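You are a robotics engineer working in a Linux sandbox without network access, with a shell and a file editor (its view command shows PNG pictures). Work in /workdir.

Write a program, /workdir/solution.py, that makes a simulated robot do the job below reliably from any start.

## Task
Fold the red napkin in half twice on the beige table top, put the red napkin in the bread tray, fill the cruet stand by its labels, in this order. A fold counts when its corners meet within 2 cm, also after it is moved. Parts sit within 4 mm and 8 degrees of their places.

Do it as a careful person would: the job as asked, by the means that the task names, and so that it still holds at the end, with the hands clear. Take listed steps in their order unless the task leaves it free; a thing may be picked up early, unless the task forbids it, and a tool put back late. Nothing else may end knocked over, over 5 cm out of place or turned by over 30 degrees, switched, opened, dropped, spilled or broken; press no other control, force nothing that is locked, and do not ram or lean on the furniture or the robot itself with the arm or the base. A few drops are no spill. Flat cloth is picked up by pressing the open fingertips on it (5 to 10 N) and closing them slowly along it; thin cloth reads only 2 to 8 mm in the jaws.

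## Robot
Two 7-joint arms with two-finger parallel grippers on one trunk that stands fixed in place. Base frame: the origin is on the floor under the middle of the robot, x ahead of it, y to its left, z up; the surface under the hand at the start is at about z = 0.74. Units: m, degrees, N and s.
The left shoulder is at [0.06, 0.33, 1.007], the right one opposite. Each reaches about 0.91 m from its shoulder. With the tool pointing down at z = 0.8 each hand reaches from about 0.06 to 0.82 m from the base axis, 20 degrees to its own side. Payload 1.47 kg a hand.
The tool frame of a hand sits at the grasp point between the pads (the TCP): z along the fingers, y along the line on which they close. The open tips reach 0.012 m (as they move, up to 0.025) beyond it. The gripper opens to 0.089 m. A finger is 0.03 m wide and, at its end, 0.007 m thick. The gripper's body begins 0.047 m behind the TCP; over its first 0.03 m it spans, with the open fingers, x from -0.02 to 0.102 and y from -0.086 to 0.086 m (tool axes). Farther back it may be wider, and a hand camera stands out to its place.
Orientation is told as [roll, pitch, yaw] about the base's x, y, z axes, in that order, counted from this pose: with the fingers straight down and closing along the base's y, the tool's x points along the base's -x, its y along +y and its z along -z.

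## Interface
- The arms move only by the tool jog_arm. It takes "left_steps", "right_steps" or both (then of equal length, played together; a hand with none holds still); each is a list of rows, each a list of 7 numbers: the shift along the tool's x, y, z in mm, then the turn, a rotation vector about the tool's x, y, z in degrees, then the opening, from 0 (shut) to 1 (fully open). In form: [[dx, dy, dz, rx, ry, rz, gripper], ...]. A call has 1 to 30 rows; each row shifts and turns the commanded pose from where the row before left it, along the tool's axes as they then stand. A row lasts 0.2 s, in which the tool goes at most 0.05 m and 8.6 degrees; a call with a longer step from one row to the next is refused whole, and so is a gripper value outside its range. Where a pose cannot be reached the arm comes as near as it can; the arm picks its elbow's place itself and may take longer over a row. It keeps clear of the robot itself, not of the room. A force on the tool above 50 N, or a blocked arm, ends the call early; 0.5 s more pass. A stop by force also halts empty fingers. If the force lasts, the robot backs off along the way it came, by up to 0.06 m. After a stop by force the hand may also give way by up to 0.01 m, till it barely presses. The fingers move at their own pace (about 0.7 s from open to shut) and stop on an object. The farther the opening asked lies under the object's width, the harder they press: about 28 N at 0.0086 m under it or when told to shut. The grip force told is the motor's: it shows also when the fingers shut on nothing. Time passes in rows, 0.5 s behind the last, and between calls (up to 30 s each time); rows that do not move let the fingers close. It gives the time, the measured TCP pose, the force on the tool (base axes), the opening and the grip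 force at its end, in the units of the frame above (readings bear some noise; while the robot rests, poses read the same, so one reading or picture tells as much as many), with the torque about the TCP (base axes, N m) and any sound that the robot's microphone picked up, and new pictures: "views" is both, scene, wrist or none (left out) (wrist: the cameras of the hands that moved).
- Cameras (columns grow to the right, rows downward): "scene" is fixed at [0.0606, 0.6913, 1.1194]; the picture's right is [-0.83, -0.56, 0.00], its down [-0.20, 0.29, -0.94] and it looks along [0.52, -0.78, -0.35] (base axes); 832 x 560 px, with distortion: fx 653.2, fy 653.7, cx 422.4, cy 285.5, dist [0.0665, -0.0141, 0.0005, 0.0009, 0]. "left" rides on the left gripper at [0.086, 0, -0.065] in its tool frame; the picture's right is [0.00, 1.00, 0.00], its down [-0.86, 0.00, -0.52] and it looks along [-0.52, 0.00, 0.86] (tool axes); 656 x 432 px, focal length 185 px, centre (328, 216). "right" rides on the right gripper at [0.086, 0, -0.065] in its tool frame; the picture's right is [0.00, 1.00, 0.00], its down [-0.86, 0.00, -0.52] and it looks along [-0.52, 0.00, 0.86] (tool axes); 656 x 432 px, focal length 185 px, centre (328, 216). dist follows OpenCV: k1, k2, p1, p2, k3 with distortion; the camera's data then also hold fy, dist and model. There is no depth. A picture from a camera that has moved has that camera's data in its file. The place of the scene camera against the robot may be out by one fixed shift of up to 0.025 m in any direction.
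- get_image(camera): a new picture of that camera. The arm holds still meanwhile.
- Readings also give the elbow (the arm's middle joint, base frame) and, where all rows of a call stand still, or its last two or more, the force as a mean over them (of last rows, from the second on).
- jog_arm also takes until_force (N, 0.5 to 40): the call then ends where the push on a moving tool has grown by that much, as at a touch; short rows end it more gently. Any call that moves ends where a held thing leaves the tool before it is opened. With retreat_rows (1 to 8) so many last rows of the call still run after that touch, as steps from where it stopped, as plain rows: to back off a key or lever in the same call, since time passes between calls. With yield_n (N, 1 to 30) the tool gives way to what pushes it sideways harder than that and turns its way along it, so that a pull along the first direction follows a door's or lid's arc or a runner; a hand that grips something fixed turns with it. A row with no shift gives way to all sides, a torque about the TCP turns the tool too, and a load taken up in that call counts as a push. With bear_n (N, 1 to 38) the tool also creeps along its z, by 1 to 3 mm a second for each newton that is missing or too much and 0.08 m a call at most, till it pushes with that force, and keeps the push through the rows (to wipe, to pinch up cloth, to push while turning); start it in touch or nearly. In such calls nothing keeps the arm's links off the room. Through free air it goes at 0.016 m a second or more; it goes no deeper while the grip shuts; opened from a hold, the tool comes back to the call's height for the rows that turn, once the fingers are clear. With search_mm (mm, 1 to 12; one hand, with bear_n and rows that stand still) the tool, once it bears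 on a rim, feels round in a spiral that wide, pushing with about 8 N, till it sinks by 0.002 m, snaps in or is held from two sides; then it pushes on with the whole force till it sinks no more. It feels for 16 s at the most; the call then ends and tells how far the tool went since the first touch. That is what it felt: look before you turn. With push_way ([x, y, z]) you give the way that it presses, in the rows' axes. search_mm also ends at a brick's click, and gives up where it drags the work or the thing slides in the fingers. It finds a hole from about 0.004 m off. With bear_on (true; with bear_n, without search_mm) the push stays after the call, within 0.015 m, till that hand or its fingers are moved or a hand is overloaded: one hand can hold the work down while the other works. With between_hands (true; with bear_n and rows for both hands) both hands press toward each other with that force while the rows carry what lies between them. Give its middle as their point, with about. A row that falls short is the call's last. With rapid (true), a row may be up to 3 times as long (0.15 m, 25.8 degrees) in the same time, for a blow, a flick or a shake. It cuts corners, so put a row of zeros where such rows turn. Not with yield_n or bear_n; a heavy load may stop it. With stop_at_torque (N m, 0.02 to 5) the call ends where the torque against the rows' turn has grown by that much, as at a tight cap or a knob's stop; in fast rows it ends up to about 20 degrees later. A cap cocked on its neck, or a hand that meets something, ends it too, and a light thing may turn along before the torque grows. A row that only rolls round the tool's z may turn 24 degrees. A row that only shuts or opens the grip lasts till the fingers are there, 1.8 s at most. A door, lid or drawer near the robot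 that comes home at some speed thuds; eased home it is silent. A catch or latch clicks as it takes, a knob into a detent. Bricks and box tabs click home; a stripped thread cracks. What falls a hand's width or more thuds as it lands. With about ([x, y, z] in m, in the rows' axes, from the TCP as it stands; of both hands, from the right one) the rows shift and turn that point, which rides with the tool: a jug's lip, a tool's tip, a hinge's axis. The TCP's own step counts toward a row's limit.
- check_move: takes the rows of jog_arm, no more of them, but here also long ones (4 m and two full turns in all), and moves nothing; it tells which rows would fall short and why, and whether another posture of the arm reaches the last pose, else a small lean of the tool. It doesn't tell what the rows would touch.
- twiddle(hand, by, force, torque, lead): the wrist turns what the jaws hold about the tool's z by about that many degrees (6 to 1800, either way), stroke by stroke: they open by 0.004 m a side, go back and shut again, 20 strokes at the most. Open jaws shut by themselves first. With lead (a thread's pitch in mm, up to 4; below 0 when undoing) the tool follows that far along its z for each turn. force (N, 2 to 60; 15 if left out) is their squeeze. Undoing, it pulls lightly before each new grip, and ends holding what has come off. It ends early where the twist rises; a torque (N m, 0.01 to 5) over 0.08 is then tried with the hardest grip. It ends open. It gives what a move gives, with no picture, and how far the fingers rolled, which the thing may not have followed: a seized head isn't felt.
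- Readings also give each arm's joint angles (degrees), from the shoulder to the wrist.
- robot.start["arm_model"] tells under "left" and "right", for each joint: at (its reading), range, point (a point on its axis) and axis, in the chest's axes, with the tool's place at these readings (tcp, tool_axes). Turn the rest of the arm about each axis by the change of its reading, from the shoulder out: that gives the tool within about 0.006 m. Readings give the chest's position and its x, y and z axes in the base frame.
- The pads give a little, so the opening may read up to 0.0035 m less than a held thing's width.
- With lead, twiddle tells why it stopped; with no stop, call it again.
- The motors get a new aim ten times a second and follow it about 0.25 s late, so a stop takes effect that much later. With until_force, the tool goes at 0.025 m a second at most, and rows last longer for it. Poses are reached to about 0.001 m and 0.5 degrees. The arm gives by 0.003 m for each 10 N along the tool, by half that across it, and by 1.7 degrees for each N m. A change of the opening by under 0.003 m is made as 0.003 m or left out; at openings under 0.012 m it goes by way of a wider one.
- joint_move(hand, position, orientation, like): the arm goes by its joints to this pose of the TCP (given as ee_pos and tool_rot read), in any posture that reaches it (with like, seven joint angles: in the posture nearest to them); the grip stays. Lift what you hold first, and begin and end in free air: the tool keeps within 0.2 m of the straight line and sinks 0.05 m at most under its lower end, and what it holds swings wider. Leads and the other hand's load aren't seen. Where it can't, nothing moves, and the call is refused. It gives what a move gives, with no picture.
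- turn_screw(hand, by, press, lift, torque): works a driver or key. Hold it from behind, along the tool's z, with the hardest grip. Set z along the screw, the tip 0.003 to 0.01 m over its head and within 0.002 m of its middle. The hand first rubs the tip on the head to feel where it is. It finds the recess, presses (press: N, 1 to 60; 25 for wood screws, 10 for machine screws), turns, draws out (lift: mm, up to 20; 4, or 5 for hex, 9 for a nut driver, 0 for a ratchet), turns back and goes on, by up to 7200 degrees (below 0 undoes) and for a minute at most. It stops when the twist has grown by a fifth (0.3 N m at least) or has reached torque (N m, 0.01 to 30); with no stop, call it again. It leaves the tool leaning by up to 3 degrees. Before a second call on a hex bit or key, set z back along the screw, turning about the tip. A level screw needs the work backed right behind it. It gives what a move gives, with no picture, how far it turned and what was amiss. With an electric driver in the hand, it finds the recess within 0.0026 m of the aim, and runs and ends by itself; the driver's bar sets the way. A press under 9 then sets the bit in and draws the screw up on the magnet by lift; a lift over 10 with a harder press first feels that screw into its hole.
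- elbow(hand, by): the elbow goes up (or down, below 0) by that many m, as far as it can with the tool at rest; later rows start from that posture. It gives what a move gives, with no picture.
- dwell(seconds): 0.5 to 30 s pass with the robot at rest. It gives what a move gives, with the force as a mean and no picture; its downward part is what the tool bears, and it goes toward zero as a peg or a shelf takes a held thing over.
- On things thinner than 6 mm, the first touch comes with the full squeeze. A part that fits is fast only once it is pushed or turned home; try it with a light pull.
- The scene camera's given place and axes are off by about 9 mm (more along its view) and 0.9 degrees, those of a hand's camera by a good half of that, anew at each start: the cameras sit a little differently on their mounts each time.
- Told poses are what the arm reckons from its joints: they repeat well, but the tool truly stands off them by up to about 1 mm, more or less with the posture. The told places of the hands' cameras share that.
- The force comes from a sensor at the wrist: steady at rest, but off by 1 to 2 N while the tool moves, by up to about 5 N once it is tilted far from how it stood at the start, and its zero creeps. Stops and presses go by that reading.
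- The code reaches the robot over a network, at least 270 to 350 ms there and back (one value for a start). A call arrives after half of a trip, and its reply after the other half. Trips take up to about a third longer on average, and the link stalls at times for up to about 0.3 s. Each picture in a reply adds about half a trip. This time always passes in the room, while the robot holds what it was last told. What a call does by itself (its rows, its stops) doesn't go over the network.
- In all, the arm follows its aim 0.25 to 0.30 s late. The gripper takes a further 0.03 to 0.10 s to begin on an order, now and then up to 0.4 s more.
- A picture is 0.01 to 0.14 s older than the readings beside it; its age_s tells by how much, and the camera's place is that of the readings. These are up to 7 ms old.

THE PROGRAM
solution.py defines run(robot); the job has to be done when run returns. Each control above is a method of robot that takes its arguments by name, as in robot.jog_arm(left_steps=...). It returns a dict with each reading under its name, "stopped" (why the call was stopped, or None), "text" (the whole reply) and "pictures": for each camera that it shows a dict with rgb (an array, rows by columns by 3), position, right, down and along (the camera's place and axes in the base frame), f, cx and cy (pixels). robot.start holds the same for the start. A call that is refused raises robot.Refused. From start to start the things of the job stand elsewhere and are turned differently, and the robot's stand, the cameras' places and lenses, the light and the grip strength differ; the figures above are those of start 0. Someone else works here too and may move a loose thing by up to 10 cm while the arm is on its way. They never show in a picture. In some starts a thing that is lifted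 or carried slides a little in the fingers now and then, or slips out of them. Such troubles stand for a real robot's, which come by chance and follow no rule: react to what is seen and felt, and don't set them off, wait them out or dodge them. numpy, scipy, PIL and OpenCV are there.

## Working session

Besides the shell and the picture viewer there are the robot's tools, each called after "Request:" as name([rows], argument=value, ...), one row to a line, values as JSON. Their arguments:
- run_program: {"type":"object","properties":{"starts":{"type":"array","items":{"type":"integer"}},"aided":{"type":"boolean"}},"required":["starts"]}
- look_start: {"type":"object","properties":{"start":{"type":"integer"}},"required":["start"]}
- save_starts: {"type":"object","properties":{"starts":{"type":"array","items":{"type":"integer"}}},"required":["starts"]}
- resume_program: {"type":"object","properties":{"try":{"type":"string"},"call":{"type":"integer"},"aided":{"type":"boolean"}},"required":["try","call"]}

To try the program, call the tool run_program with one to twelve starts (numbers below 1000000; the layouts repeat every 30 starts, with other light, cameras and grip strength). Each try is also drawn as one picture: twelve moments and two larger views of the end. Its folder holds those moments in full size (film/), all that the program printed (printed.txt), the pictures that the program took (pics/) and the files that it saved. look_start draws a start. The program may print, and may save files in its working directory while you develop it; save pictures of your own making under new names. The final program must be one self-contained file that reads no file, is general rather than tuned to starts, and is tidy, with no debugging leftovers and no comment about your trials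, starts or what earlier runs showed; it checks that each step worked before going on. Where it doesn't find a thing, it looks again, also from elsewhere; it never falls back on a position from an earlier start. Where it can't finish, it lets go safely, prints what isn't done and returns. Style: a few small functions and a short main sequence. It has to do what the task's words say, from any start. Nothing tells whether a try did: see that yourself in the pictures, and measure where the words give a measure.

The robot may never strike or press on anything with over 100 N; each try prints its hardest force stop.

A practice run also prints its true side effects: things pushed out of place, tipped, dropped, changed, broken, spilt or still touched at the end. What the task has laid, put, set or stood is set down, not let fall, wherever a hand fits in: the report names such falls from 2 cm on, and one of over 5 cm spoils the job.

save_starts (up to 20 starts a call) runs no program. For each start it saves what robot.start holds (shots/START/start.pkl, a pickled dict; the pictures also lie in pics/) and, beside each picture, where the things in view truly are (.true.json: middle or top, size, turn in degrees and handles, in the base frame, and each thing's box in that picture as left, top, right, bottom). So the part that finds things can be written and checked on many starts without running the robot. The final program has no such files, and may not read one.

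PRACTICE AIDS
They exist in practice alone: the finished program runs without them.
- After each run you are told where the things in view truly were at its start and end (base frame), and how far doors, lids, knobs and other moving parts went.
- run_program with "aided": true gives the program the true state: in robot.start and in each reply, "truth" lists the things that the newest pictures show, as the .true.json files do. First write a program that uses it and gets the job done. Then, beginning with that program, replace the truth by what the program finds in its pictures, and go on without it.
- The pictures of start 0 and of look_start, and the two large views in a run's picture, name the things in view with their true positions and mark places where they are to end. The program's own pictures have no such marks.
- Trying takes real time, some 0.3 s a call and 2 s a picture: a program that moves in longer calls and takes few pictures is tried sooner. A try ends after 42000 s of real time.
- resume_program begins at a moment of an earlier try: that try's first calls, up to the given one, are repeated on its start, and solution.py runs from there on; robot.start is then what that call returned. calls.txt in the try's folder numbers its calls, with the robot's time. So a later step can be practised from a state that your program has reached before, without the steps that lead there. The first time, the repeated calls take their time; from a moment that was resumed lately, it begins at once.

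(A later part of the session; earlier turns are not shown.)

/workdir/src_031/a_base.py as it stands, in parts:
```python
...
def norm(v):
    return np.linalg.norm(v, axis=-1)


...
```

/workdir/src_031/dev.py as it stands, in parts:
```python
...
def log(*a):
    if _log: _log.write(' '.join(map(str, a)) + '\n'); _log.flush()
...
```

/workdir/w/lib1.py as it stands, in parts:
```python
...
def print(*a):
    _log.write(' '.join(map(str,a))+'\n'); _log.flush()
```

```bash
cd /workdir && cat > w/g7.py <<'E'
# corner vectors, re-labelled at each F1
import sys,glob,re,numpy as np,ast
np.set_printoptions(precision=0,suppress=True,linewidth=200)
for r in sorted(sum((glob.glob('runs/'+p) for p in sys.argv[1:]),[])):
    L=open(r+'/log.txt').read().split('\n'); ax=None; out=[]; on=False
    for l in L:
        if l.startswith('ROUND F1'): on=True; ax=None if not out or not out[-1].startswith(('F1','HEM','w')) else ax
        elif l.startswith('ROUND'): on=False
        if not on: continue
        if l.startswith(('GAP','HEMGAPS')): out.append(l)
        if l.startswith('tray'): out.append('depth '+l.split()[-1])
        if ' pinched ' in l and 'NAP' not in l: out.append('w%s%.0f'%(l.split()[4][0],1e4*float(l.split()[-1])))
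        m=re.match(r'  NAP (\w*) ?(\[\[.*\]\])',l)
        if not m: continue
        c=np.array(ast.literal_eval(m.group(2)))*1000; d=np.linalg.norm(c[:,None]-c,axis=2); tag=m.group(1)
        if ax is None:
            o=np.argsort(c[:,0]); near=sorted(o[:2],key=lambda i:c[i,2]); far=sorted(o[2:],key=lambda i:c[i,2])
            a=(c[far].mean(0)-c[near].mean(0))*(1,1,0); a/=np.linalg.norm(a); ax=np.array([a,(-a[1],a[0],0),(0,0,1)])
        if d.max()>200:
            if tag in('',): out.append(f'F1: near{(ax@(c[near[1]]-c[near[0]]))[:2]} far{(ax@(c[far[1]]-c[far[0]]))[:2]}')
        elif tag in ('slid','pinched','laid') or 'depth' in ' '.join(out[-6:]): out.append(f'{tag}({d.max():.0f})')
        else: out.append(f'\n    {tag or "-"}({d.max():.0f}): '+' '.join(n+str((c[i]-c[far[0]])@ax.T) for n,i in (('fT',far[1]),('nB',near[0]),('nT',near[1]))))
    print(r[5:],re.sub(r'(\d)\. +',r'\1 ',' '.join(out)).replace('.]',']').replace('F1:','\n  F1:'))
E
python3 w/g7.py '032*'
```

```text
032_start690 
  F1: near[4 7] far[-16 -5] HEMGAPS [0.009 0.027] 
  F1: near[  1 -10] far[-15 26] HEMGAPS [0.01  0.014] wl28 wr32 
    hang(34): fT[-2 25 17] nB[-32 10 7] nT[-3 5 2] 
    layD(39): fT[31 11 -1] nB[-5 10 13] nT[-6 4 -1] 
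    hang(32): fT[ 2 26 18] nB[-22 8 9] nT[1 6 3] 
    layC(34): fT[-4 17 11] nB[-33 10 0] nT[-6 15 8] 
    hang(29): fT[-1 23 16] nB[-25 8 13] nT[ 0 10 8] 
    layE(40): fT[ 20 8 -13] nB[-16 6 4] nT[ 8 13 -3] 
    hang(32): fT[12 14 -1] nB[-18 7 7] nT[11 11 -3] 
    layA(22): fT[ 7 18 4] nB[-5 0 -3] nT[ 8 6 10] 
    hang(31): fT[13 16 -1] nB[-14 3 1] nT[11 7 -6] 
    layB(30): fT[-0 13 5] nB[-26 -1 -1] nT[-13 5 13] GAP 0.0113 
    inspect(30): fT[-1 13 5] nB[-26 -2 -1] nT[-13 5 13] slid(28) depth 0.012 wl28 wr299 pinched(26) slid(26) depth 0.024 wl103 wr299 pinched(24) over(56) laid(66) GAP 0.0133 
    inspect(66): fT[-34 -45 -19] nB[ 15 -1 -22] nT[ 1 -6 -2]
032_start691 
032_start692 
  F1: near[ 11 -11] far[-6 2] HEMGAPS [0.008 0.002] wl75 wr20 
    hang(169): fT[  18 -111 24] nB[  -9 -126 20] nT[-102 5 -5] 
    layA(183): fT[ -49 -144 -1] nB[ -61 -173 -1] nT[-131 -34 -2] 
    hang(199): fT[ -44 -166 22] nB[ -48 -182 19] nT[-142 -8 -1] GAP 0.0269 
  F1: near[ 17 -17] far[-2 6] HEMGAPS [-0.001  0.005] wl27 wr25 
    hang(31): fT[16 -8 14] nB[-15 -8 9] nT[-11 -6 3] 
    layE(50): fT[ 21 -12 -3] nB[-28 -1 -3] nT[-14 -9 -3] 
    hang(21): fT[11 -7 13] nB[-8 -4 8] nT[-6 -5 0] 
    layB(58): fT[ 9 -3 13] nB[-48 -1 0] nT[-31 5 0] 
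    hang(27): fT[11 -7 14] nB[-11 -6 13] nT[-13 1 3] 
    layD(22): fT[18 -7 0] nB[ 4 -2 4] nT[-4 -1 3] 
    hang(28): fT[11 -5 14] nB[-9 -5 15] nT[-14 1 3] 
    layA(22): fT[-14 -1 1] nB[-22 -2 0] nT[-16 16 -1] 
    hang(23): fT[10 -6 15] nB[-6 -5 14] nT[-9 7 12] 
    layC(35): fT[10 -6 12] nB[-24 -5 4] nT[-9 5 7] GAP 0.0042 
    inspect(37): fT[10 -6 13] nB[-24 -5 2] nT[-9 5 7] slid(47) depth 0.012 wl27 wr305 pinched(48) slid(49) depth 0.024 wl40 wr305 pinched(46) over(17) laid(35) GAP 0.0307 
    inspect(34): fT[-11 -9 0] nB[10 17 6] nT[ 2 -3 -5]
032_start693 
  F1: near[ -3 -10] far[-1 -7] HEMGAPS [0.01  0.004] wl100 wr27 
  F1: near[-0 -9] far[-7 -8] HEMGAPS [0.01  0.006] wl27 wr27 
    hang(69): fT[21 -0 23] nB[-25 -3 -3] nT[-45 -12 7] 
    layA(26): fT[-14 1 2] nB[  3 -13 1] nT[-20 -0 0] 
    hang(54): fT[17 1 24] nB[-23 -2 -4] nT[-34 -5 6] 
    layD(33): fT[25 3 0] nB[-6 -7 0] nT[  0 -10 2] 
    hang(42): fT[ 9 3 23] nB[-22 -5 -1] nT[-27 -12 6] 
    layC(58): fT[ 9 -2 11] nB[-34 -20 0] nT[-47 -13 0] 
    hang(47): fT[ 6 3 22] nB[-36 -14 9] nT[-30 -10 15] 
    layE(60): fT[35 -1 0] nB[ -8 -12 9] nT[-22 -19 1] 
    hang(40): fT[ 4 0 25] nB[-28 -15 7] nT[-26 -5 14] 
    layB(36): fT[-12 -1 16] nB[-32 -18 0] nT[-23 -6 4] GAP 0.0198 
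    inspect(38): fT[-12 -1 16] nB[-33 -18 0] nT[-24 -6 4] slid(25) depth 0.02 wl24 wr296 pinched(30) slid(29) depth 0.006 wl27 wr296 pinched(34) over(33) laid(34) GAP 0.033 
    inspect(33): fT[-16 -27 3] nB[ 8 -4 0] nT[ 7 -5 0] wl88 wr296
032_start695 
  F1: near[ -5 -13] far[  2 -10] HEMGAPS [0.01  0.008] wl29 wr19 
    hang(33): fT[10 -2 17] nB[-10 -9 -2] nT[-17 -12 1] 
    layE(32): fT[24 10 -8] nB[-9 5 -8] nT[-7 8 0] 
    hang(25): fT[ 9 -1 14] nB[ 1 -8 -4] nT[ -7 -11 -1] 
    layB(24): fT[-14 5 3] nB[-10 -12 -1] nT[-22 -9 -1] 
    hang(23): fT[ 3 -1 16] nB[-3 -8 -2] nT[-10 -13 1] 
    layD(30): fT[23 6 -1] nB[-6 -1 -1] nT[-2 -2 1] 
    hang(24): fT[ 6 -3 18] nB[-0 -5 -2] nT[-10 -11 2] 
    layA(18): fT[-14 3 3] nB[-2 -9 0] nT[-16 -6 -3] 
    hang(25): fT[ 6 -3 18] nB[-1 -6 -1] nT[-12 -10 2] 
    layC(26): fT[-14 6 4] nB[-9 -9 -1] nT[-25 -7 -1] GAP 0.0184 
    inspect(26): fT[-14 6 4] nB[-8 -9 -1] nT[-25 -7 -1] slid(26) depth 0.02 wl102 wr301 pinched(25) over(26) laid(29) GAP 0.0285 
    inspect(29): fT[-17 -24 -2] nB[ 3 -4 -2] nT[ -8 -17 -7] wl29 wr301
032_start698 
  F1: near[  2 -17] far[ 4 -9] HEMGAPS [0.015 0.009] wl24 wr20 
    hang(36): fT[ 0 -2 5] nB[ -2 -10 -29] nT[-14 -27 -17] 
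    layD(41): fT[ 9 -1 -1] nB[-31 -9 -1] nT[-26 -22 0] 
    hang(36): fT[ 3 -4 7] nB[ -6 -11 -27] nT[ -6 -28 -17] 
    layC(38): fT[15 3 7] nB[ 15 -16 0] nT[ 11 -34 0] 
    hang(37): fT[ 4 -1 6] nB[  1 -10 -27] nT[  3 -30 -17] 
    layE(29): fT[  6 3 -11] nB[-22 11 -11] nT[-20 -9 -10] 
    hang(40): fT[ 6 -1 7] nB[ -2 -10 -26] nT[  2 -32 -18] 
    layA(41): fT[-3 -1 1] nB[ 25 -20 0] nT[ 11 -39 0] 
    hang(41): fT[ 5 -1 6] nB[  0 -9 -26] nT[  1 -33 -18] 
    layB(41): fT[-2 2 4] nB[ 11 -21 -5] nT[  4 -37 -4] GAP 0.0273 
    inspect(40): fT[-4 1 4] nB[  9 -20 -4] nT[  1 -38 -3] slid(40) depth 0.02 wl24 wr300 pinched(39) slid(39) depth 0.006 wl24 wr300 pinched(41) over(45) laid(48) GAP 0.0443 
    inspect(48): fT[-5 -5 0] nB[27 27 0] nT[41 10 0] wl84 wr300
032_start701 
  F1: near[25 -0] far[ 5 -9] HEMGAPS [0.012 0.01 ] wl19 wr24 
    hang(56): fT[  8 -15 -10] nB[-47 -21 -2] nT[-22 -24 -4] 
    layE(100): fT[-25 -33 0] nB[-87 -49 0] nT[-71 -41 0] 
    hang(61): fT[ -6 -16 -12] nB[-52 -30 -5] nT[-33 -24 -10] 
    layB(66): fT[  5 -12 -2] nB[-58 -29 -7] nT[-33 -10 -8] 
    hang(45): fT[  5 -15 -8] nB[-34 -29 0] nT[-26 -24 -6] 
    layD(79): fT[-54 -40 -1] nB[-58 -54 1] nT[-58 -43 -1] 
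    hang(58): fT[-26 -24 -17] nB[-46 -35 -6] nT[-39 -29 -12] 
    layA(54): fT[ 11 -26 -18] nB[-13 -47 -25] nT[  5 -28 -19] 
    hang(59): fT[ -7 -23 -14] nB[-47 -36 -5] nT[-40 -30 -11] 
    layC(69): fT[  8 -17 -6] nB[-60 -29 -7] nT[-35 -16 -11] GAP 0.0399 
    inspect(70): fT[  8 -18 -6] nB[-61 -30 -8] nT[-36 -17 -11]
032_start703 
  F1: near[ 15 -10] far[-3 11] HEMGAPS [0.008 0.013] wl23 wr23 
    hang(32): fT[ 1 19 11] nB[-25 2 3] nT[-8 3 -4] 
    layE(104): fT[61 33 0] nB[-36 -3 0] nT[-9 4 0] 
    hang(40): fT[ 8 21 9] nB[-26 -0 -1] nT[-10 4 -7] 
    layB(29): fT[-9 11 1] nB[-26 -5 -6] nT[ 1 5 -1] 
    hang(26): fT[-1 20 6] nB[-19 1 -1] nT[-10 -1 -7] 
    layD(32): fT[21 7 -1] nB[-1 -4 2] nT[-11 -0 0] 
    hang(28): fT[-3 15 9] nB[-26 5 -4] nT[-17 4 -9] 
    layA(17): fT[-8 14 -1] nB[-9 -2 -6] nT[5 4 2] 
    hang(30): fT[-5 16 9] nB[-30 3 -2] nT[-22 3 -9] 
    layC(35): fT[-7 9 1] nB[-35 -1 -2] nT[-11 5 -2] GAP 0.0084 
    inspect(34): fT[-6 9 1] nB[-34 -2 -1] nT[-11 5 -1] slid(35) depth 0.012 wl23 wr301 pinched(33) slid(33) depth 0.024 wl23 wr301 pinched(31) over(79) laid(77) GAP 0.0328 
    inspect(75): fT[-22 -67 -6] nB[ 11 -7 -11] nT[3 1 9] wl56 wr301
032_start705 
  F1: near[ 4 12] far[  3 -22] HEMGAPS [0.007 0.028] 
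  F1: near[ 3 15] far[-2 -1] HEMGAPS [0.012 0.004] wl29 wr29 
    hang(24): fT[ 7 -8 5] nB[-17 -1 8] nT[-12 6 2] 
    layA(18): fT[-0 -1 5] nB[-17 -1 -1] nT[-5 6 0] 
    hang(20): fT[ 0 -4 6] nB[-17 -1 9] nT[-11 8 0] 
    layD(16): fT[8 1 0] nB[-5 -2 1] nT[-6 10 0] 
    hang(16): fT[ 2 -3 6] nB[-12 -2 9] nT[-9 8 3] 
    layC(32): fT[17 2 0] nB[-15 1 0] nT[-2 9 0] 
    hang(15): fT[-1 1 6] nB[-12 -2 9] nT[-9 7 0] 
    layE(58): fT[11 17 2] nB[-47 17 0] nT[-5 19 0] 
    hang(17): fT[-2 -0 9] nB[-15 1 7] nT[-13 8 -1] 
    layB(18): fT[ 7 -3 0] nB[-12 -3 -1] nT[ 1 4 -1] GAP 0.0115 
    inspect(18): fT[ 6 -1 1] nB[-12 -2 -1] nT[ 1 5 -1] slid(15) depth 0.02 wl45 wr304 pinched(14) over(29) laid(31) GAP 0.0188 
    inspect(32): fT[-24 -18 -10] nB[ -3 -1 -10] nT[-7 4 -9] wl61 wr304
032_start706 
  F1: near[-3 14] far[4 4] HEMGAPS [ 0.014 -0.002] wl20 wr28 
    hang(39): fT[ 7 7 -6] nB[-32 3 -9] nT[-32 10 -3] 
    layA(18): fT[6 3 4] nB[ 6 1 -8] nT[-3 12 -9] 
    hang(32): fT[ 8 6 -5] nB[-24 2 -12] nT[-22 13 -5] 
    layD(19): fT[-8 6 0] nB[-17 -9 3] nT[-13 5 6] 
    hang(37): fT[10 6 -9] nB[-27 6 -9] nT[-20 12 -3] 
    layC(47): fT[-2 9 -2] nB[-44 15 -8] nT[-32 19 -9] 
    hang(40): fT[ 3 9 -3] nB[-36 15 -7] nT[-23 20 -5] 
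    layE(49): fT[-1 17 0] nB[-36 6 6] nT[-36 31 12] 
    hang(42): fT[-0 13 3] nB[-39 13 -8] nT[-31 19 -3] 
    layB(43): fT[-9 14 -1] nB[-38 18 -11] nT[-25 24 -12] GAP 0.0236 
    inspect(45): fT[-8 14 -1] nB[-39 20 -11] nT[-25 26 -12] slid(44) depth 0.02 wl28 wr300 pinched(38) slid(37) depth 0.006 wl32 wr300 pinched(38) over(40) laid(34) GAP 0.0243 
    inspect(34): fT[-13 10 9] nB[-3 24 -4] nT[-24 -3 -4]
032_start712 
  F1: near[ 3 15] far[ 4 -5] HEMGAPS [0.05  0.004] 
  F1: near[ 7 60] far[ 8 -1] HEMGAPS [0.05  0.005]
032_start713 
  F1: near[ -0 -12] far[ 5 -3] HEMGAPS [0.016 0.006] wl21 wr25 
    hang(49): fT[ 4 8 13] nB[-4 -1 -1] nT[-45 1 18] 
    layD(23): fT[19 7 0] nB[-5 7 0] nT[7 6 5] 
    hang(32): fT[ 4 10 18] nB[-4 4 4] nT[-24 9 20] 
    layC(75): fT[16 6 3] nB[10 -7 4] nT[-59 9 0] 
    hang(25): fT[ 7 13 20] nB[-0 2 4] nT[-6 9 22] 
    layE(24): fT[ 10 8 -11] nB[ 3 10 -7] nT[-12 15 -6] 
    hang(26): fT[ 7 8 15] nB[-3 3 4] nT[-11 13 20] 
    layA(26): fT[-14 10 3] nB[-4 -1 0] nT[-24 10 0] 
    hang(25): fT[ 5 12 20] nB[-3 1 2] nT[-6 11 22] 
    layB(18): fT[ 6 11 10] nB[-4 -0 13] nT[-9 12 0] GAP 0.0035 
    inspect(19): fT[ 7 11 10] nB[-4 -0 13] nT[-9 11 0] slid(23) depth 0.02 wl65 wr304 pinched(24) over(29) laid(19) GAP 0.0229 
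    inspect(20): fT[-15 -10 4] nB[-10 -14 3] nT[-15 -7 -10] wl36 wr304
```

```bash
cd /workdir && ls runs | sed 's/_start.*//' | uniq -c | tr '\n' ' '; ls w | tr '\n' ' '; python3 w/g1.py '01*' '02[0-6]*' 2>/dev/null | cut -c1-110 | awk '/^0/{printf "\n%s",$0; next} {printf " |%s",$0}' | sed 's/  */ /g' | cut -c1-330 | grep '(' | head -40
```

```text
      1 003       6 004       1 005      10 006      12 007       4 008       6 009       1 010       1 011       6 012       1 013       1 014       2 015       1 016       1 017       6 018       1 019       1 020       1 021       1 022       1 023       1 024       6 025       6 026      12 027      12 028      12 029      12 030      12 031      12 032 a.jpg a.png b.jpg c1.py c2.py c3.py c4.py cal.py cl.py dv.py e1.py e2.py e3.py e4.py e5.py e6.py e7.py e8.py ed.py edges.pkl f1.py f2.py f3.py f4.py f_cloth_026.py f_cloth_027.py f_cloth_drape.py f_cloth_mid.py f_cloth_old.py g1.py g2.py g3.py g4.py g5.py g6.py g7.py k1.py k2.py k3.py k4.py k5.py kin0.py lay.py lg.sh lib0.py lib1.py map.py mc.py n1.py n2.py n3.py n4.py n5.py n6.py n7.log n7.py n8.py outlines.pkl q1.py q2.py q3.py q4.py q5.py q6.py r1.py r2.py r3.py r4.py r5.py rounds.pkl s1.py s2.py sc0.jpg sc15.jpg sheet.py show.sh src_before_030 src_before_cruets state_105.pkl state_109.pkl state_128.pkl state_135.pkl state_139.pkl state_15.pkl state_158.pkl state_165.pkl state_169.pkl state_19.pkl state_195.pkl state_2.pkl state_248.pkl state_255.pkl state_259.pkl state_278.pkl state_285.pkl state_289.pkl state_308.pkl state_315.pkl state_319.pkl state_338.pkl state_345.pkl state_349.pkl state_368.pkl state_375.pkl state_379.pkl state_38.pkl state_398.pkl state_405.pkl state_409.pkl state_428.pkl state_435.pkl state_439.pkl state_45.pkl state_458.pkl state_465.pkl state_469.pkl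 state_49.pkl state_68.pkl state_75.pkl state_79.pkl state_8.pkl state_98.pkl sum.py t1.py t2.py v1.py v10.py v11.py v12.py v13.py v14.py v15.py v16.py v2.py v3.py v4.py v5.py v6.py v7.py v8.py v9.py view.py x1.py x2.py x3.py x4.py x5.py x6.py x7.py x8.py 012_start38 | -: near[ 7 -9 ] far[-11 8 ] | hang: near[ 78 -38 ] far[106 83 ] | laid: near[ 79 -63 ] far[ 88 109 ] | -: near[ 71 -63 ] far[ 89 110 ] | end: near[ 71 -63 ] far[ 89 110 ] | hang(154): fT[-47 77 -77 ] nB[-121 57 -77 ] nT[-39 -35 -18 ] | laid(154): fT[-110 85 15 ] nB[-113 96 43 ] nT[-49 -17 -1 ] | tray(150): fT[-107 
012_start45 | -: near[-23 -22 ] far[28 1 ] | hang(193): fT[-51 93 3 ] nB[-94 78 -1 ] nT[-192 17 0 ] | laid(181): fT[-40 88 -1 ] nB[-84 96 16 ] nT[-180 -22 0 ] | -(178): fT[-51 86 0 ] nB[-82 90 12 ] nT[-176 -29 0 ] | end(178): fT[-51 86 0 ] nB[-82 90 12 ] nT[-176 -29 0 ] | hang(170): fT[ 4 88 50 ] nB[-20 83 48 ] nT[-134 2 0 ] | l
018_start109 | -: near[18 3 ] far[ 6 19 ] | pinched: near[18 2 ] far[ 8 16 ] | hang(52): fT[ 16 38 -24 ] nB[-25 12 -15 ] nT[-10 47 -21 ] | laid(69): fT[24 50 14 ] nB[-18 -2 0 ] nT[ 3 42 0 ] | -(67): fT[26 47 14 ] nB[-18 -1 0 ] nT[ 3 43 0 ] | pinched(55): fT[33 41 14 ] nB[-6 4 0 ] nT[18 47 0 ] | hang(43): fT[ -7 21 -29 ] nB[ -7 -
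018_start79 | -: near[14 2 ] far[-8 -7 ] | pinched: near[9 1 ] far[-8 -5 ] | hang(25): fT[ 0 -2 9 ] nB[-16 -15 10 ] nT[-17 -5 0 ] | laid(22): fT[-4 -0 0 ] nB[-15 -16 -4 ] nT[-1 -4 -6 ] | -(23): fT[-5 0 0 ] nB[-16 -15 -4 ] nT[-1 -4 -6 ] | pinched(23): fT[-12 6 1 ] nB[-15 -16 -5 ] nT[-1 -4 -5 ] | hang(65): fT[-20 -9 8 ] nB[ 1 -65 
018_start98 | -: near[ 12 -10 ] far[ -5 -29 ] | pinched: near[ 15 -11 ] far[ 7 -41 ] | hang(61): fT[ 5 -56 -23 ] nB[ -7 -18 -24 ] nT[-22 -28 -4 ] | laid(58): fT[ 19 -55 3 ] nB[ 18 -18 0 ] nT[ -7 -20 0 ] | -(55): fT[ 16 -53 3 ] nB[ 14 -16 0 ] nT[-10 -18 0 ] | pinched(59): fT[ 25 -54 3 ] nB[ 25 -18 0 ] nT[ -0 -19 0 ] | hang(143): 
025_start135 | -: near[-0 14 ] far[ 8 -20 ] | pinched: near[11 2 ] far[ 9 -20 ] | hang: near[8 0 ] far[ 19 -18 ] | half(154): fT[-24 -13 1 ] nB[104 9 59 ] nT[112 9 70 ] | laid(44): fT[-24 -11 0 ] nB[ 5 -1 2 ] nT[18 1 3 ] | -(28): fT[-24 -15 0 ] nB[-13 -4 1 ] nT[-12 -3 3 ] | pinched(18): fT[ -8 -15 -3 ] nB[-1 -6 6 ] nT[-2 -3 10 ]
025_start38 | -: near[ -0 -44 ] far[-4 -3 ] | pinched: near[ 2 -43 ] far[-7 -2 ] | hang: near[ -2 -31 ] far[-5 -1 ] | half(163): fT[-6 -1 25 ] nB[127 26 -65 ] nT[112 2 -62 ] | laid(59): fT[-12 0 16 ] nB[43 7 -2 ] nT[ 29 -16 -2 ] | -(32): fT[-12 3 6 ] nB[17 13 -1 ] nT[ 11 -14 -1 ] | pinched(27): fT[ -1 8 -12 ] nB[ 1 4 -16 ] nT[ -
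025_start45 | -: near[ 0 50 ] far[-3 -3 ] | pinched: near[11 42 ] far[-2 -3 ] | hang: near[12 41 ] far[ 20 -12 ] | half(176): fT[ 62 -17 0 ] nB[136 -84 74 ] nT[148 -43 77 ] | laid(74): fT[59 -9 0 ] nB[ 62 -41 3 ] nT[70 2 5 ] | -(62): fT[ 52 -26 -1 ] nB[ 36 -49 10 ] nT[ 58 -14 0 ] | pinched(47): fT[ 20 -23 -19 ] nB[ 9 -44 -12 ] n
025_start79 | -: near[-4 14 ] far[ 5 -18 ] | pinched: near[28 7 ] far[ 6 -17 ] | -: near[-3 9 ] far[ 6 -17 ] | pinched: near[9 4 ] far[ 6 -17 ] | hang: near[4 0 ] far[-39 -19 ] | half(134): fT[-66 -21 0 ] nB[46 12 49 ] nT[46 12 66 ] | laid(77): fT[-75 -14 1 ] nB[-17 -7 2 ] nT[-29 -6 2 ] | -(80): fT[-79 -14 1 ] nB[-16 -6 2 ] nT[-
025_start8 | -: near[ 11 -38 ] far[ 7 -25 ] | pinched: near[ 13 -38 ] far[-10 -10 ] | hang: near[1 6 ] far[3 3 ] | half(165): fT[27 50 70 ] nB[156 53 1 ] nT[120 74 0 ] | laid(162): fT[75 62 -4 ] nB[136 89 -6 ] nT[ 83 103 -6 ] | -(166): fT[93 67 7 ] nB[141 87 -5 ] nT[ 88 103 -5 ] | pinched(128): fT[85 53 23 ] nB[91 76 14 ] nT[86 
025_start98 | -: near[-5 6 ] far[ 0 -13 ] | pinched: near[-0 1 ] far[ 3 -12 ] | hang: near[ 7 -57 ] far[-36 47 ] | half: near[-45 -54 ] far[-58 58 ] | laid: near[-95 -72 ] far[-69 48 ] | -: near[-97 -79 ] far[-78 33 ] | pinched(154): fT[-12 21 4 ] nB[118 99 0 ] nT[13 23 1 ] | -: near[-104 -77 ] far[-80 30 ] | pinched(163): fT[-2
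026_start128 | -: near[-5 9 ] far[-0 12 ] | pinched: near[-2 5 ] far[-4 6 ] | hang(64): fT[ 23 -37 32 ] nB[-11 9 3 ] nT[ -2 -45 15 ] | laid(77): fT[-28 -43 0 ] nB[-32 14 0 ] nT[-34 -62 0 ] | -(79): fT[-32 -42 0 ] nB[-34 19 0 ] nT[-39 -59 0 ] | stack0(79): fT[-32 -42 0 ] nB[-34 19 0 ] nT[-39 -59 0 ] | stack1(79): fT[-32 -42 0 ] n
026_start139 | -: near[4 6 ] far[ 7 10 ] | pinched: near[7 4 ] far[1 9 ] | hang(187): fT[ -9 -150 32 ] nB[-123 -5 3 ] nT[ -26 -145 13 ] | laid(193): fT[ -53 -186 5 ] nB[-126 -34 0 ] nT[ -40 -180 0 ] | -(196): fT[ -56 -188 4 ] nB[-130 -35 0 ] nT[ -43 -183 0 ] | stack0(196): fT[ -56 -188 4 ] nB[-130 -35 0 ] nT[ -43 -183 0 ] | stac
026_start158 | -: near[-15 -34 ] far[ -9 -29 ] | pinched: near[ 7 -47 ] far[ -4 -31 ] | hang(102): fT[ 16 -46 2 ] nB[-21 50 7 ] nT[-18 3 8 ] | laid(102): fT[ 4 -49 0 ] nB[-15 52 0 ] nT[-25 1 0 ] | -(103): fT[ 12 -46 0 ] nB[-18 52 0 ] nT[-27 1 0 ] | stack0(103): fT[ 12 -46 0 ] nB[-18 52 0 ] nT[-27 1 0 ] | stack1(103): fT[ 12 -46 
026_start165 | -: near[ 5 -18 ] far[ 5 10 ] | pinched: near[ 4 -18 ] far[ 9 15 ] | -: near[ 4 -18 ] far[ 9 15 ] | pinched: near[ 3 -18 ] far[ 9 20 ] | hang(81): fT[ -8 63 -46 ] nB[-26 7 -19 ] nT[-35 59 -43 ] | laid(90): fT[37 70 9 ] nB[-11 -7 0 ] nT[30 70 1 ] | -(89): fT[37 67 9 ] nB[-11 -7 0 ] nT[30 69 1 ] | stack0(89): fT[37 6
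026_start169 | -: near[-5 -2 ] far[ 8 -1 ] | pinched: near[-5 -4 ] far[-2 -1 ] | hang: near[ 80 -190 ] far[ 28 -67 ] | laid(200): fT[ 5 -56 -4 ] nB[-47 135 -5 ] nT[ 7 -57 -5 ] | -: near[ 52 -195 ] far[ 1 -60 ] | stack0: near[ 52 -195 ] far[ 1 -60 ] | stack1: near[ 52 -195 ] far[ 1 -60 ] | pinched(194): fT[-41 -55 0 ] nB[-44 137 
026_start195 | -: near[ 6 -4 ] far[ 1 -14 ] | pinched: near[ 6 -4 ] far[ -3 -11 ] | -: near[ 6 -4 ] far[ -2 -10 ] | pinched: near[10 -2 ] far[-4 -7 ] | hang(61): fT[ 2 32 22 ] nB[-19 -11 -15 ] nT[-40 12 5 ] | laid(76): fT[-27 52 0 ] nB[ 8 -15 0 ] nT[-48 33 0 ] | -(74): fT[-27 48 0 ] nB[ 9 -16 0 ] nT[-49 30 0 ] | stack0(74): fT[-
```

```bash
cd /workdir && cat w/q1.py; ls runs/032_start705/*.pkl | sed 's/.*shot_//' | tr '\n' ' '; cat src/d_napkin.py
```

```text
exec(open('w/dv.py').read())
import sys
ims=[];lab=[]
crop=[int(x) for x in sys.argv[3].split(',')] if sys.argv[3]!='-' else None
for pat in sys.argv[4:]:
  for f in sorted(glob.glob('runs/'+pat)):
    im=pickle.load(open(f,'rb'))['pic']['rgb'][...,::-1]; ims.append(im); lab.append(f.split('start')[1].replace('shot_','')[:-4])
sheet(ims,'w/a.jpg',int(sys.argv[1]),float(sys.argv[2]),crop=crop,labels=lab)
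002_left_cal.pkl 003_left_cal.pkl 005_right_cal.pkl 009_left_survey5.pkl 010_right_survey5.pkl 012_left_survey5.pkl 013_right_survey5.pkl 015_left_survey5.pkl 016_right_survey5.pkl 020_right_pepper-low.pkl 028_right_pepper-done.pkl 032_left_look0.pkl 033_right_look0.pkl 040_scene_hang.pkl 045_left_look1.pkl 046_right_look1.pkl 051_scene_hang.pkl 056_left_look2.pkl 057_right_look2.pkl 067_left_look2s.pkl 068_right_look2s.pkl 073_scene_hang.pkl 076_left_half.pkl 077_right_half.pkl 079_left_laid0.02.pkl 080_right_laid0.02.pkl 082_left_laid0.01.pkl 083_right_laid0.01.pkl 085_left_laid.pkl 086_right_laid.pkl 089_left_unironed.pkl 094_left_lookF1.pkl 095_right_lookF1.pkl 097_left_hover.pkl 099_left_look0.pkl 100_right_look0.pkl 105_scene_hang.pkl 110_left_look1.pkl 111_right_look1.pkl 116_scene_hang.pkl 121_left_look2.pkl 122_right_look2.pkl 127_scene_hang.pkl 130_left_half.pkl 131_right_half.pkl 133_left_laid0.02.pkl 134_right_laid0.02.pkl 136_left_laid0.01.pkl 137_right_laid0.01.pkl 139_left_laid.pkl 140_right_laid.pkl 143_left_unironed.pkl 148_left_lookF1.pkl 149_right_lookF1.pkl 151_left_hover.pkl 155_left_pinched.pkl 157_left_mid.pkl 158_right_mid.pkl 160_scene_hang.pkl 162_left_layA.pkl 164_scene_hang.pkl 166_left_layD.pkl 168_scene_hang.pkl 170_left_layC.pkl 172_scene_hang.pkl 174_left_layE.pkl 176_scene_hang.pkl 178_left_layB.pkl 184_left_inspect.pkl 190_left_slid.pkl 194_left_pinched.pkl 196_scene_over.pkl 198_left_laid.pkl 202_left_inspect.pkl 208_scene_hang.pkl 215_left_look0.pkl 216_right_look0.pkl 223_scene_hang.pkl 228_left_look1.pkl 229_right_look1.pkl 

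# ---------------------------------------------------------------- seeing the napkin

SIDE = 0.32


def spread_place(table):
    """Where the napkin is spread: on the table's near left quarter, and nearer its edge if the table is far off."""
    return table + (np.interp(table[0], (0.66, 0.71), (-0.175, -0.198)), 0.17)


def redness(view):
    return view.tones @ np.float32([1, -2, 1])


def cloth_box(views, table):
    """A list with the box round the napkin, if it is in sight."""
    try:
        centre, size, turn = cv2.minAreaRect(np.float32(Napkin(views, table + (-0.15, 0.05)).outline))
    except Failed:
        return []
    return [box(vec(centre, TABLE_Z), vec(size, 0.12) / 2, turn * UP)]


class Napkin:
    """The napkin's outline where all views agree on it, anticlockwise with a point every 2 mm."""

    def __init__(self, views, middle, z=TABLE_Z + 0.002):
        cells = grid(*[np.arange(-0.3, 0.3, 0.001)] * 2) + middle
        points = np.c_[cells, np.full(len(cells), z)]
        seen = np.array([view.sees(points) for view in views])
        red = np.array([view.sample(redness(view), points) for view in views]) > 0.25
        mask = ((red | ~seen).all(0) & seen.any(0)).reshape(600, 600).astype(np.uint8)
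        mask = cv2.morphologyEx(mask, cv2.MORPH_OPEN, np.ones((3, 3)))
        contours = cv2.findContours(mask, cv2.RETR_EXTERNAL, cv2.CHAIN_APPROX_NONE)[0]
        contour = max(contours, key=cv2.contourArea, default=np.zeros((1, 1, 2), np.int32))
        self.area = cv2.contourArea(contour) * 1e-6 / SIDE ** 2
        if self.area < 0.08:
            raise Failed("the napkin is not in sight")
        line = gaussian_filter1d(cells[0] + 0.001 * contour[:, 0, ::-1], 1.5, axis=0, mode="wrap")
        run = np.r_[0, np.cumsum(norm(np.diff(line, axis=0)))]
        self.outline = np.stack([np.interp(np.arange(0, run[-1], 0.002), run, part) for part in line.T], 1)

    def at(self, index):
        return self.outline[index % len(self.outline)]

    def angles(self, span):
        """The inner angle at every point of the outline, measured over span points each way."""
        ahead, back = (np.roll(self.outline, shift, 0) - self.outline for shift in (-span, span))
        return (bearing(back) - bearing(ahead)) % 360

    def tips(self):
        angles = self.angles(12)
        return np.flatnonzero((angles == minimum_filter1d(angles, 31, mode="wrap")) & (angles < 135))

    def straight_run(self, tip, way):
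        """For how many points the outline runs nearly straight on from a tip."""
        points = self.at(tip + way * np.arange(166)) - self.at(tip)
        bulge = np.tril(np.abs(left_of(unit(points)) @ points.T)).max(1)
        return int(np.argmax(np.r_[bulge > 0.004 + 0.03 * norm(points), True])) - 1

    def corner(self, way, among=True):
        """The outermost corner in a direction, where the two edges that lead to it cross."""
        index = np.where(among, self.outline @ way, -np.inf).argmax()
        lines = [(self.at(index + side * np.arange(4, 11)).mean(0), self.at(index + side * np.arange(11, 18)).mean(0))
                 for side in (-1, 1)]
        normals = np.array([left_of(unit(b - a)) for a, b in lines])
        crossing = np.linalg.lstsq(normals, [n @ a for n, (a, b) in zip(normals, lines)])[0]
        return crossing if norm(crossing - self.at(index)) < 0.008 else self.at(index)

    def corners(self):
        """The four outermost corners, anticlockwise from the near right one."""
        turn = wrap(cv2.minAreaRect(np.float32(1000 * self.outline))[2], 0, 90)
        return np.array([self.corner(way) for way in heading(turn + vec(-135, -45, 45, 135))])

    def crossings(self, point, way):
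        """Where a line through the napkin crosses its outline."""
        off, along = np.abs((self.outline - point) @ left_of(way)), (self.outline - self.outline.mean(0)) @ way
        ends = self.outline[[np.where(side * along > 0, off, 1).argmin() for side in (-1, 1)]]
        return point + np.outer((ends - point) @ way, way)

    def square(self):
        """Where the four corners belong, going by the middles of the edges."""
        corners, normals, levels = self.corners(), [], []
        for a, b in zip(corners, np.roll(corners, -1, 0)):
            ends = self.outline[norm(self.outline - (a + np.outer([0.25, 0.75], b - a))[:, None]).argmin(1)]
            normals.append(left_of(unit(ends[1] - ends[0])))
            levels.append(normals[-1] @ ends[0])
        return np.array([np.linalg.lstsq([normals[i - 1], normals[i]], [levels[i - 1], levels[i]])[0] for i in range(4)])

    def missing(self):
        """How much of each corner is crumpled or tucked away."""
        return norm(self.square()[:, None] - self.outline).min(1)

    def flaws(self):
        """How much the right, far, left and near edges lack, in length and at their corners."""
        missing = self.missing()
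        return np.maximum(missing, np.roll(missing, -1)) + np.maximum(0.312 - side_lengths(self.corners()), 0)

    def is_flat(self):
        return self.area > 0.9 and self.flaws().max() < 0.0125


def side_lengths(corners):
    return norm(np.roll(corners, -1, 0) - corners)


def overhang(view, point, way):
    """By how much the cloth on the table reaches beyond a point in this direction, within 2 cm."""
    offsets = grid(np.linspace(-0.015, 0.015, 7), np.linspace(-0.02, 0.02, 81))
    red = view.sample(redness(view), at_height(point + offsets @ [left_of(way), way], TABLE_Z + 0.002)) > 0.25
    return np.median(np.where(red, offsets[:, 1], -0.02).reshape(7, -1).max(1))


def top_edge(view, corner, along, inward, z=TABLE_Z + 0.003):
    """How far inside a corner the top layer's edge runs, going by the innermost sharp line in the cloth."""
    insets, run = np.arange(-0.006, 0.058, 0.0004), np.arange(0, 0.03, 0.0006)
    offsets = insets[:, None] + np.linspace(-0.2, 0.2, 11)[:, None, None] * run
    points = corner + (0.016 + run[:, None]) * along + offsets[..., None] * inward
    shade = view.sample(np.log(view.rgb[..., 0] + 20), at_height(points, z)).mean(-1)
    sharp = np.abs(gaussian_filter1d(shade, 1.6) - gaussian_filter1d(shade, 3.2)).max(0)
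    return max(insets[(sharp == maximum_filter1d(sharp, 11)) & (sharp > 0.01) & (insets < 0.053)], default=0)


def hem_gaps(view, middle, hem_way):
    """By how much the upper hem of the doubled napkin falls short of the lower one, at its near and its far end."""
    napkin, along = Napkin([view], middle), heading(wrap(bearing(hem_way) + 90, 0, 180))
    return vec([top_edge(view, napkin.corner(hem_way + 0.5 * end), -end, -hem_way) for end in (-along, along)])


def corner_gap(view, napkin, ways, z):
    """How far apart the corners lie that show where the folded napkin's two open sides, facing these ways, meet."""
    tips = napkin.outline[(napkin.outline @ (ways + 0.35 * ways[::-1]).T).argmax(0)]
    outer = (tips @ ways.T).max(0) @ ways
    top = outer - sum(top_edge(view, outer, -along, -out, z) * out for out, along in (ways, ways[::-1]))
    corners = np.vstack([tips, top])
    log('  corners', ((corners - outer) @ ways.T * 1000).round().tolist(), 'size', np.ptp(napkin.outline @ ways.T, axis=0), round(napkin.area, 3))
    return norm(corners[:, None] - corners).max()


def lookouts(rig, middle):
    return {hand: arm.in_reach(vec(middle + (0, 0.1 * arm.sign), 1.03, 90 * arm.sign, 0, 0)) for hand, arm in rig.arms.items()}


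def gather(rig, middle):
    """Bring both hands, from wherever they are, over the napkin's place."""
    rig.travel_both(lookouts(rig, middle))


def look_at_napkin(rig, middle):
    """See the napkin from above with both hands; an elbow that has wandered is set square again."""
    poses = lookouts(rig, middle)
    rig.move({hand: dict(to=pose, opening=OPEN) for hand, pose in poses.items()})
    for hand in HANDS:
        if abs(rig.joints(hand)[2]) > 35:
            log('  ELBOW', hand, rig.joints(hand).round())
            rig.travel(hand, poses[hand])
    return Napkin([rig.look(hand) for hand in HANDS], middle)
```

```bash
cd /workdir && python3 w/q1.py 4 0.72 - '032_start705/shot_15[1578]*' '032_start705/shot_16[02]*' '032_start705/shot_18*' '032_start705/shot_19*' '032_start705/shot_202*' && python3 -c "
from PIL import Image; print(Image.open('w/a.jpg').size)"
```

```text
(2396, 1209)
```

View /workdir/w/a.jpg

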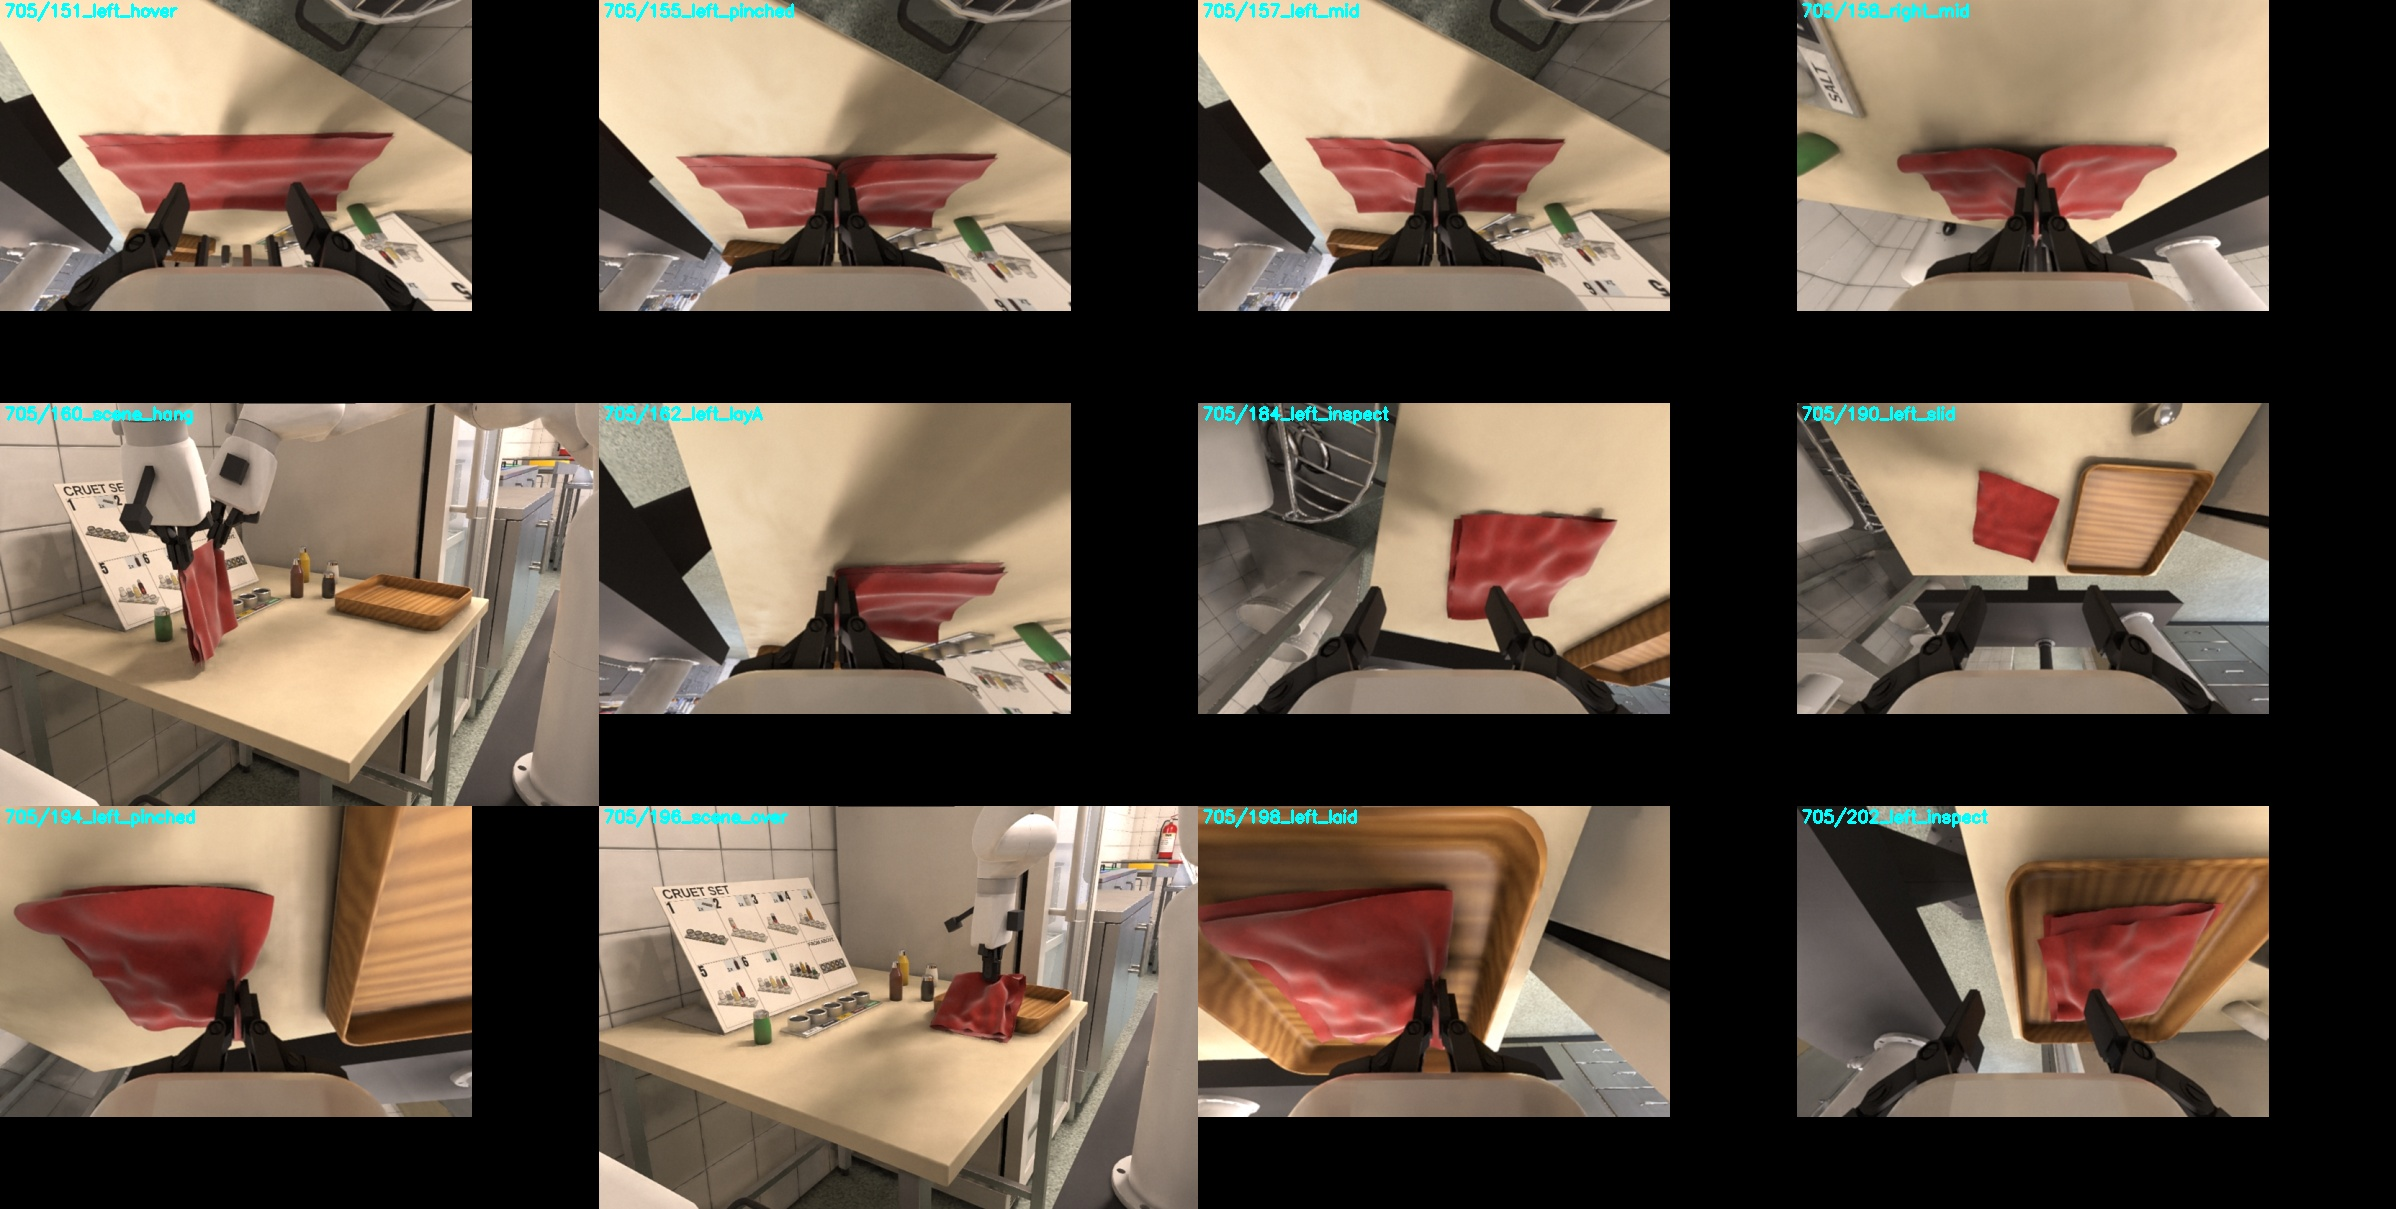

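```bash
cd /workdir && cat > w/g8.py <<'E'
# corner offsets in napkin axes (open way, hem way) through the tray transfer; order top->bottom by label
import sys,glob,re,numpy as np,ast
np.set_printoptions(precision=0,suppress=True,linewidth=200)
for r in sorted(sum((glob.glob('runs/'+p) for p in sys.argv[1:]),[])):
    L=open(r+'/log.txt').read().split('\n'); ax=None; out=[]; on=False
    for l in L:
        if l.startswith('ROUND F1'): on=True; ax=None
        elif l.startswith('ROUND'): on=False
        if not on: continue
        if l.startswith('MID'): hs=1 if l.split()[1]=='left' else -1
        if l.startswith('tray'):
            tr=[float(x) for x in re.findall(r'-?[\d.]+',l)[:3]]; 
            a=np.array([-np.sin(np.radians(tr[2])),np.cos(np.radians(tr[2])),0]); ax=np.array([a,hs*np.array((-a[1],a[0],0))]); out.append(f'\n  d{l.split()[-1]}'); l=last
        if ' pinched left' in l: out.append('w%.0f'%(1e4*float(l.split()[-1])))
        m=re.match(r'  NAP (\w*) ?(\[\[.*\]\])',l)
        if not m: continue
        last=l
        c=np.array(ast.literal_eval(m.group(2)))*1000; d=np.linalg.norm(c[:,None]-c,axis=2); tag=m.group(1)
        if ax is None:
            o=np.argsort(c[:,0]); near=sorted(o[:2],key=lambda i:c[i,2]); far=sorted(o[2:],key=lambda i:c[i,2])
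            a=(c[far].mean(0)-c[near].mean(0))*(1,1,0); a/=np.linalg.norm(a); ax=np.array([a,(-a[1],a[0],0)]); fresh=True; hs=1
        if d.max()<200 and (tag in('over','laid','inspect','tray','end') or (tag=='slid' and out and out[-1].startswith('\n  d'))) and any(x.startswith('\n  d') for x in out):
            out.append(f'\n     {tag}({d.max():.0f}) '+' '.join(n+str((c[i]-c[far[0]])@ax.T)+'z%d'%(c[i,2]-740) for n,i in (('fT',far[1]),('nB',near[0]),('nT',near[1]))))
    if any(x.startswith('\n  d') for x in out): print(r[5:],'hem',hs,re.sub(r'(\d)\. +',r'\1 ',' '.join(out)).replace('.]',']'))
E
python3 w/g8.py '031*' '032*' | grep -v "laid("
```

```text
032_start690 hem -1 w28 
  d0.012 
     slid(28) fT[ 5 12]z6 nB[-12 10]z16 nT[-18 19]z1 w28 
  d0.024 
     slid(26) fT[10 11]z6 nB[-8 10]z16 nT[-12 19]z1 w103 
     over(56) fT[55 9]z15 nB[39 4]z14 nT[51 23]z1 
     inspect(66) fT[55 11]z27 nB[50 15]z25 nT[61 25]z5
032_start692 hem -1 w75 w27 
  d0.012 
     slid(47) fT[-11 7]z7 nB[-43 17]z3 nT[-18 -4]z0 w27 
  d0.024 
     slid(49) fT[-16 8]z5 nB[-45 18]z1 nT[-19 -5]z0 w40 
     over(17) fT[-11 -9]z14 nB[-13 0]z6 nT[-10 -9]z1 
     inspect(34) fT[-13 -6]z9 nB[20 1]z15 nT[-2 3]z4
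032_start693 hem 1 w100 w27 
  d0.02 
     slid(25) fT[-18 6]z3 nB[ -3 -14]z1 nT[-18 -3]z1 w24 
  d0.006 
     slid(29) fT[-26 8]z4 nB[ -6 -13]z1 nT[-18 -0]z1 w27 
     over(33) fT[-30 -3]z6 nB[  2 -12]z1 nT[-11 -7]z1 
     inspect(33) fT[-31 2]z8 nB[-0 -9]z5 nT[-1 -8]z5 w88
032_start695 hem 1 w29 
  d0.02 
     slid(26) fT[-12 10]z6 nB[-11 -6]z1 nT[-26 1]z1 w102 
     over(26) fT[-26 2]z8 nB[-3 -8]z1 nT[-20 -5]z1 
     inspect(29) fT[-29 7]z10 nB[-2 -4]z10 nT[-19 1]z5 w29
032_start698 hem 1 w24 
  d0.02 
     slid(40) fT[-2 2]z8 nB[  7 -22]z1 nT[ -5 -37]z2 w24 
  d0.006 
     slid(39) fT[-5 4]z5 nB[  6 -21]z1 nT[ -4 -35]z2 w24 
     over(45) fT[-4 3]z6 nB[ 34 -20]z1 nT[ 20 -34]z2 
     inspect(48) fT[-6 3]z5 nB[ 34 -16]z5 nT[ 23 -35]z5 w84
032_start703 hem -1 w23 
  d0.012 
     slid(35) fT[-8 -8]z3 nB[-33 9]z1 nT[-13 -2]z1 w23 
  d0.024 
     slid(33) fT[-16 -6]z4 nB[-31 10]z1 nT[-12 -2]z2 w23 
     over(79) fT[-78 8]z17 nB[-18 24]z1 nT[-2 13]z8 
     inspect(75) fT[-71 1]z10 nB[-3 13]z5 nT[2 2]z25 w56
032_start705 hem 1 w29 
  d0.02 
     slid(15) fT[ 3 -3]z3 nB[2 4]z1 nT[-11 1]z1 w45 
     over(29) fT[-28 6]z5 nB[-0 6]z1 nT[-11 -2]z1 
     inspect(32) fT[-27 15]z6 nB[1 8]z7 nT[-2 2]z6 w61
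032_start706 hem -1 w20 
  d0.02 
     slid(44) fT[-12 -12]z11 nB[-42 -11]z1 nT[-30 -18]z1 w28 
  d0.006 
     slid(37) fT[ -2 -15]z12 nB[-35 -11]z1 nT[-24 -20]z0 w32 
     over(40) fT[  1 -15]z14 nB[ 9 -7]z1 nT[-28 -23]z1 
     inspect(34) fT[  3 -16]z18 nB[ 20 -13]z5 nT[-13 -20]z5
032_start713 hem 1 w21 
  d0.02 
     slid(23) fT[-5 14]z9 nB[-17 6]z9 nT[-15 17]z1 w65 
     over(29) fT[-13 10]z10 nB[-19 -0]z13 nT[-27 10]z3 
     inspect(20) fT[-15 10]z19 nB[-17 3]z18 nT[-13 11]z5 w36
```

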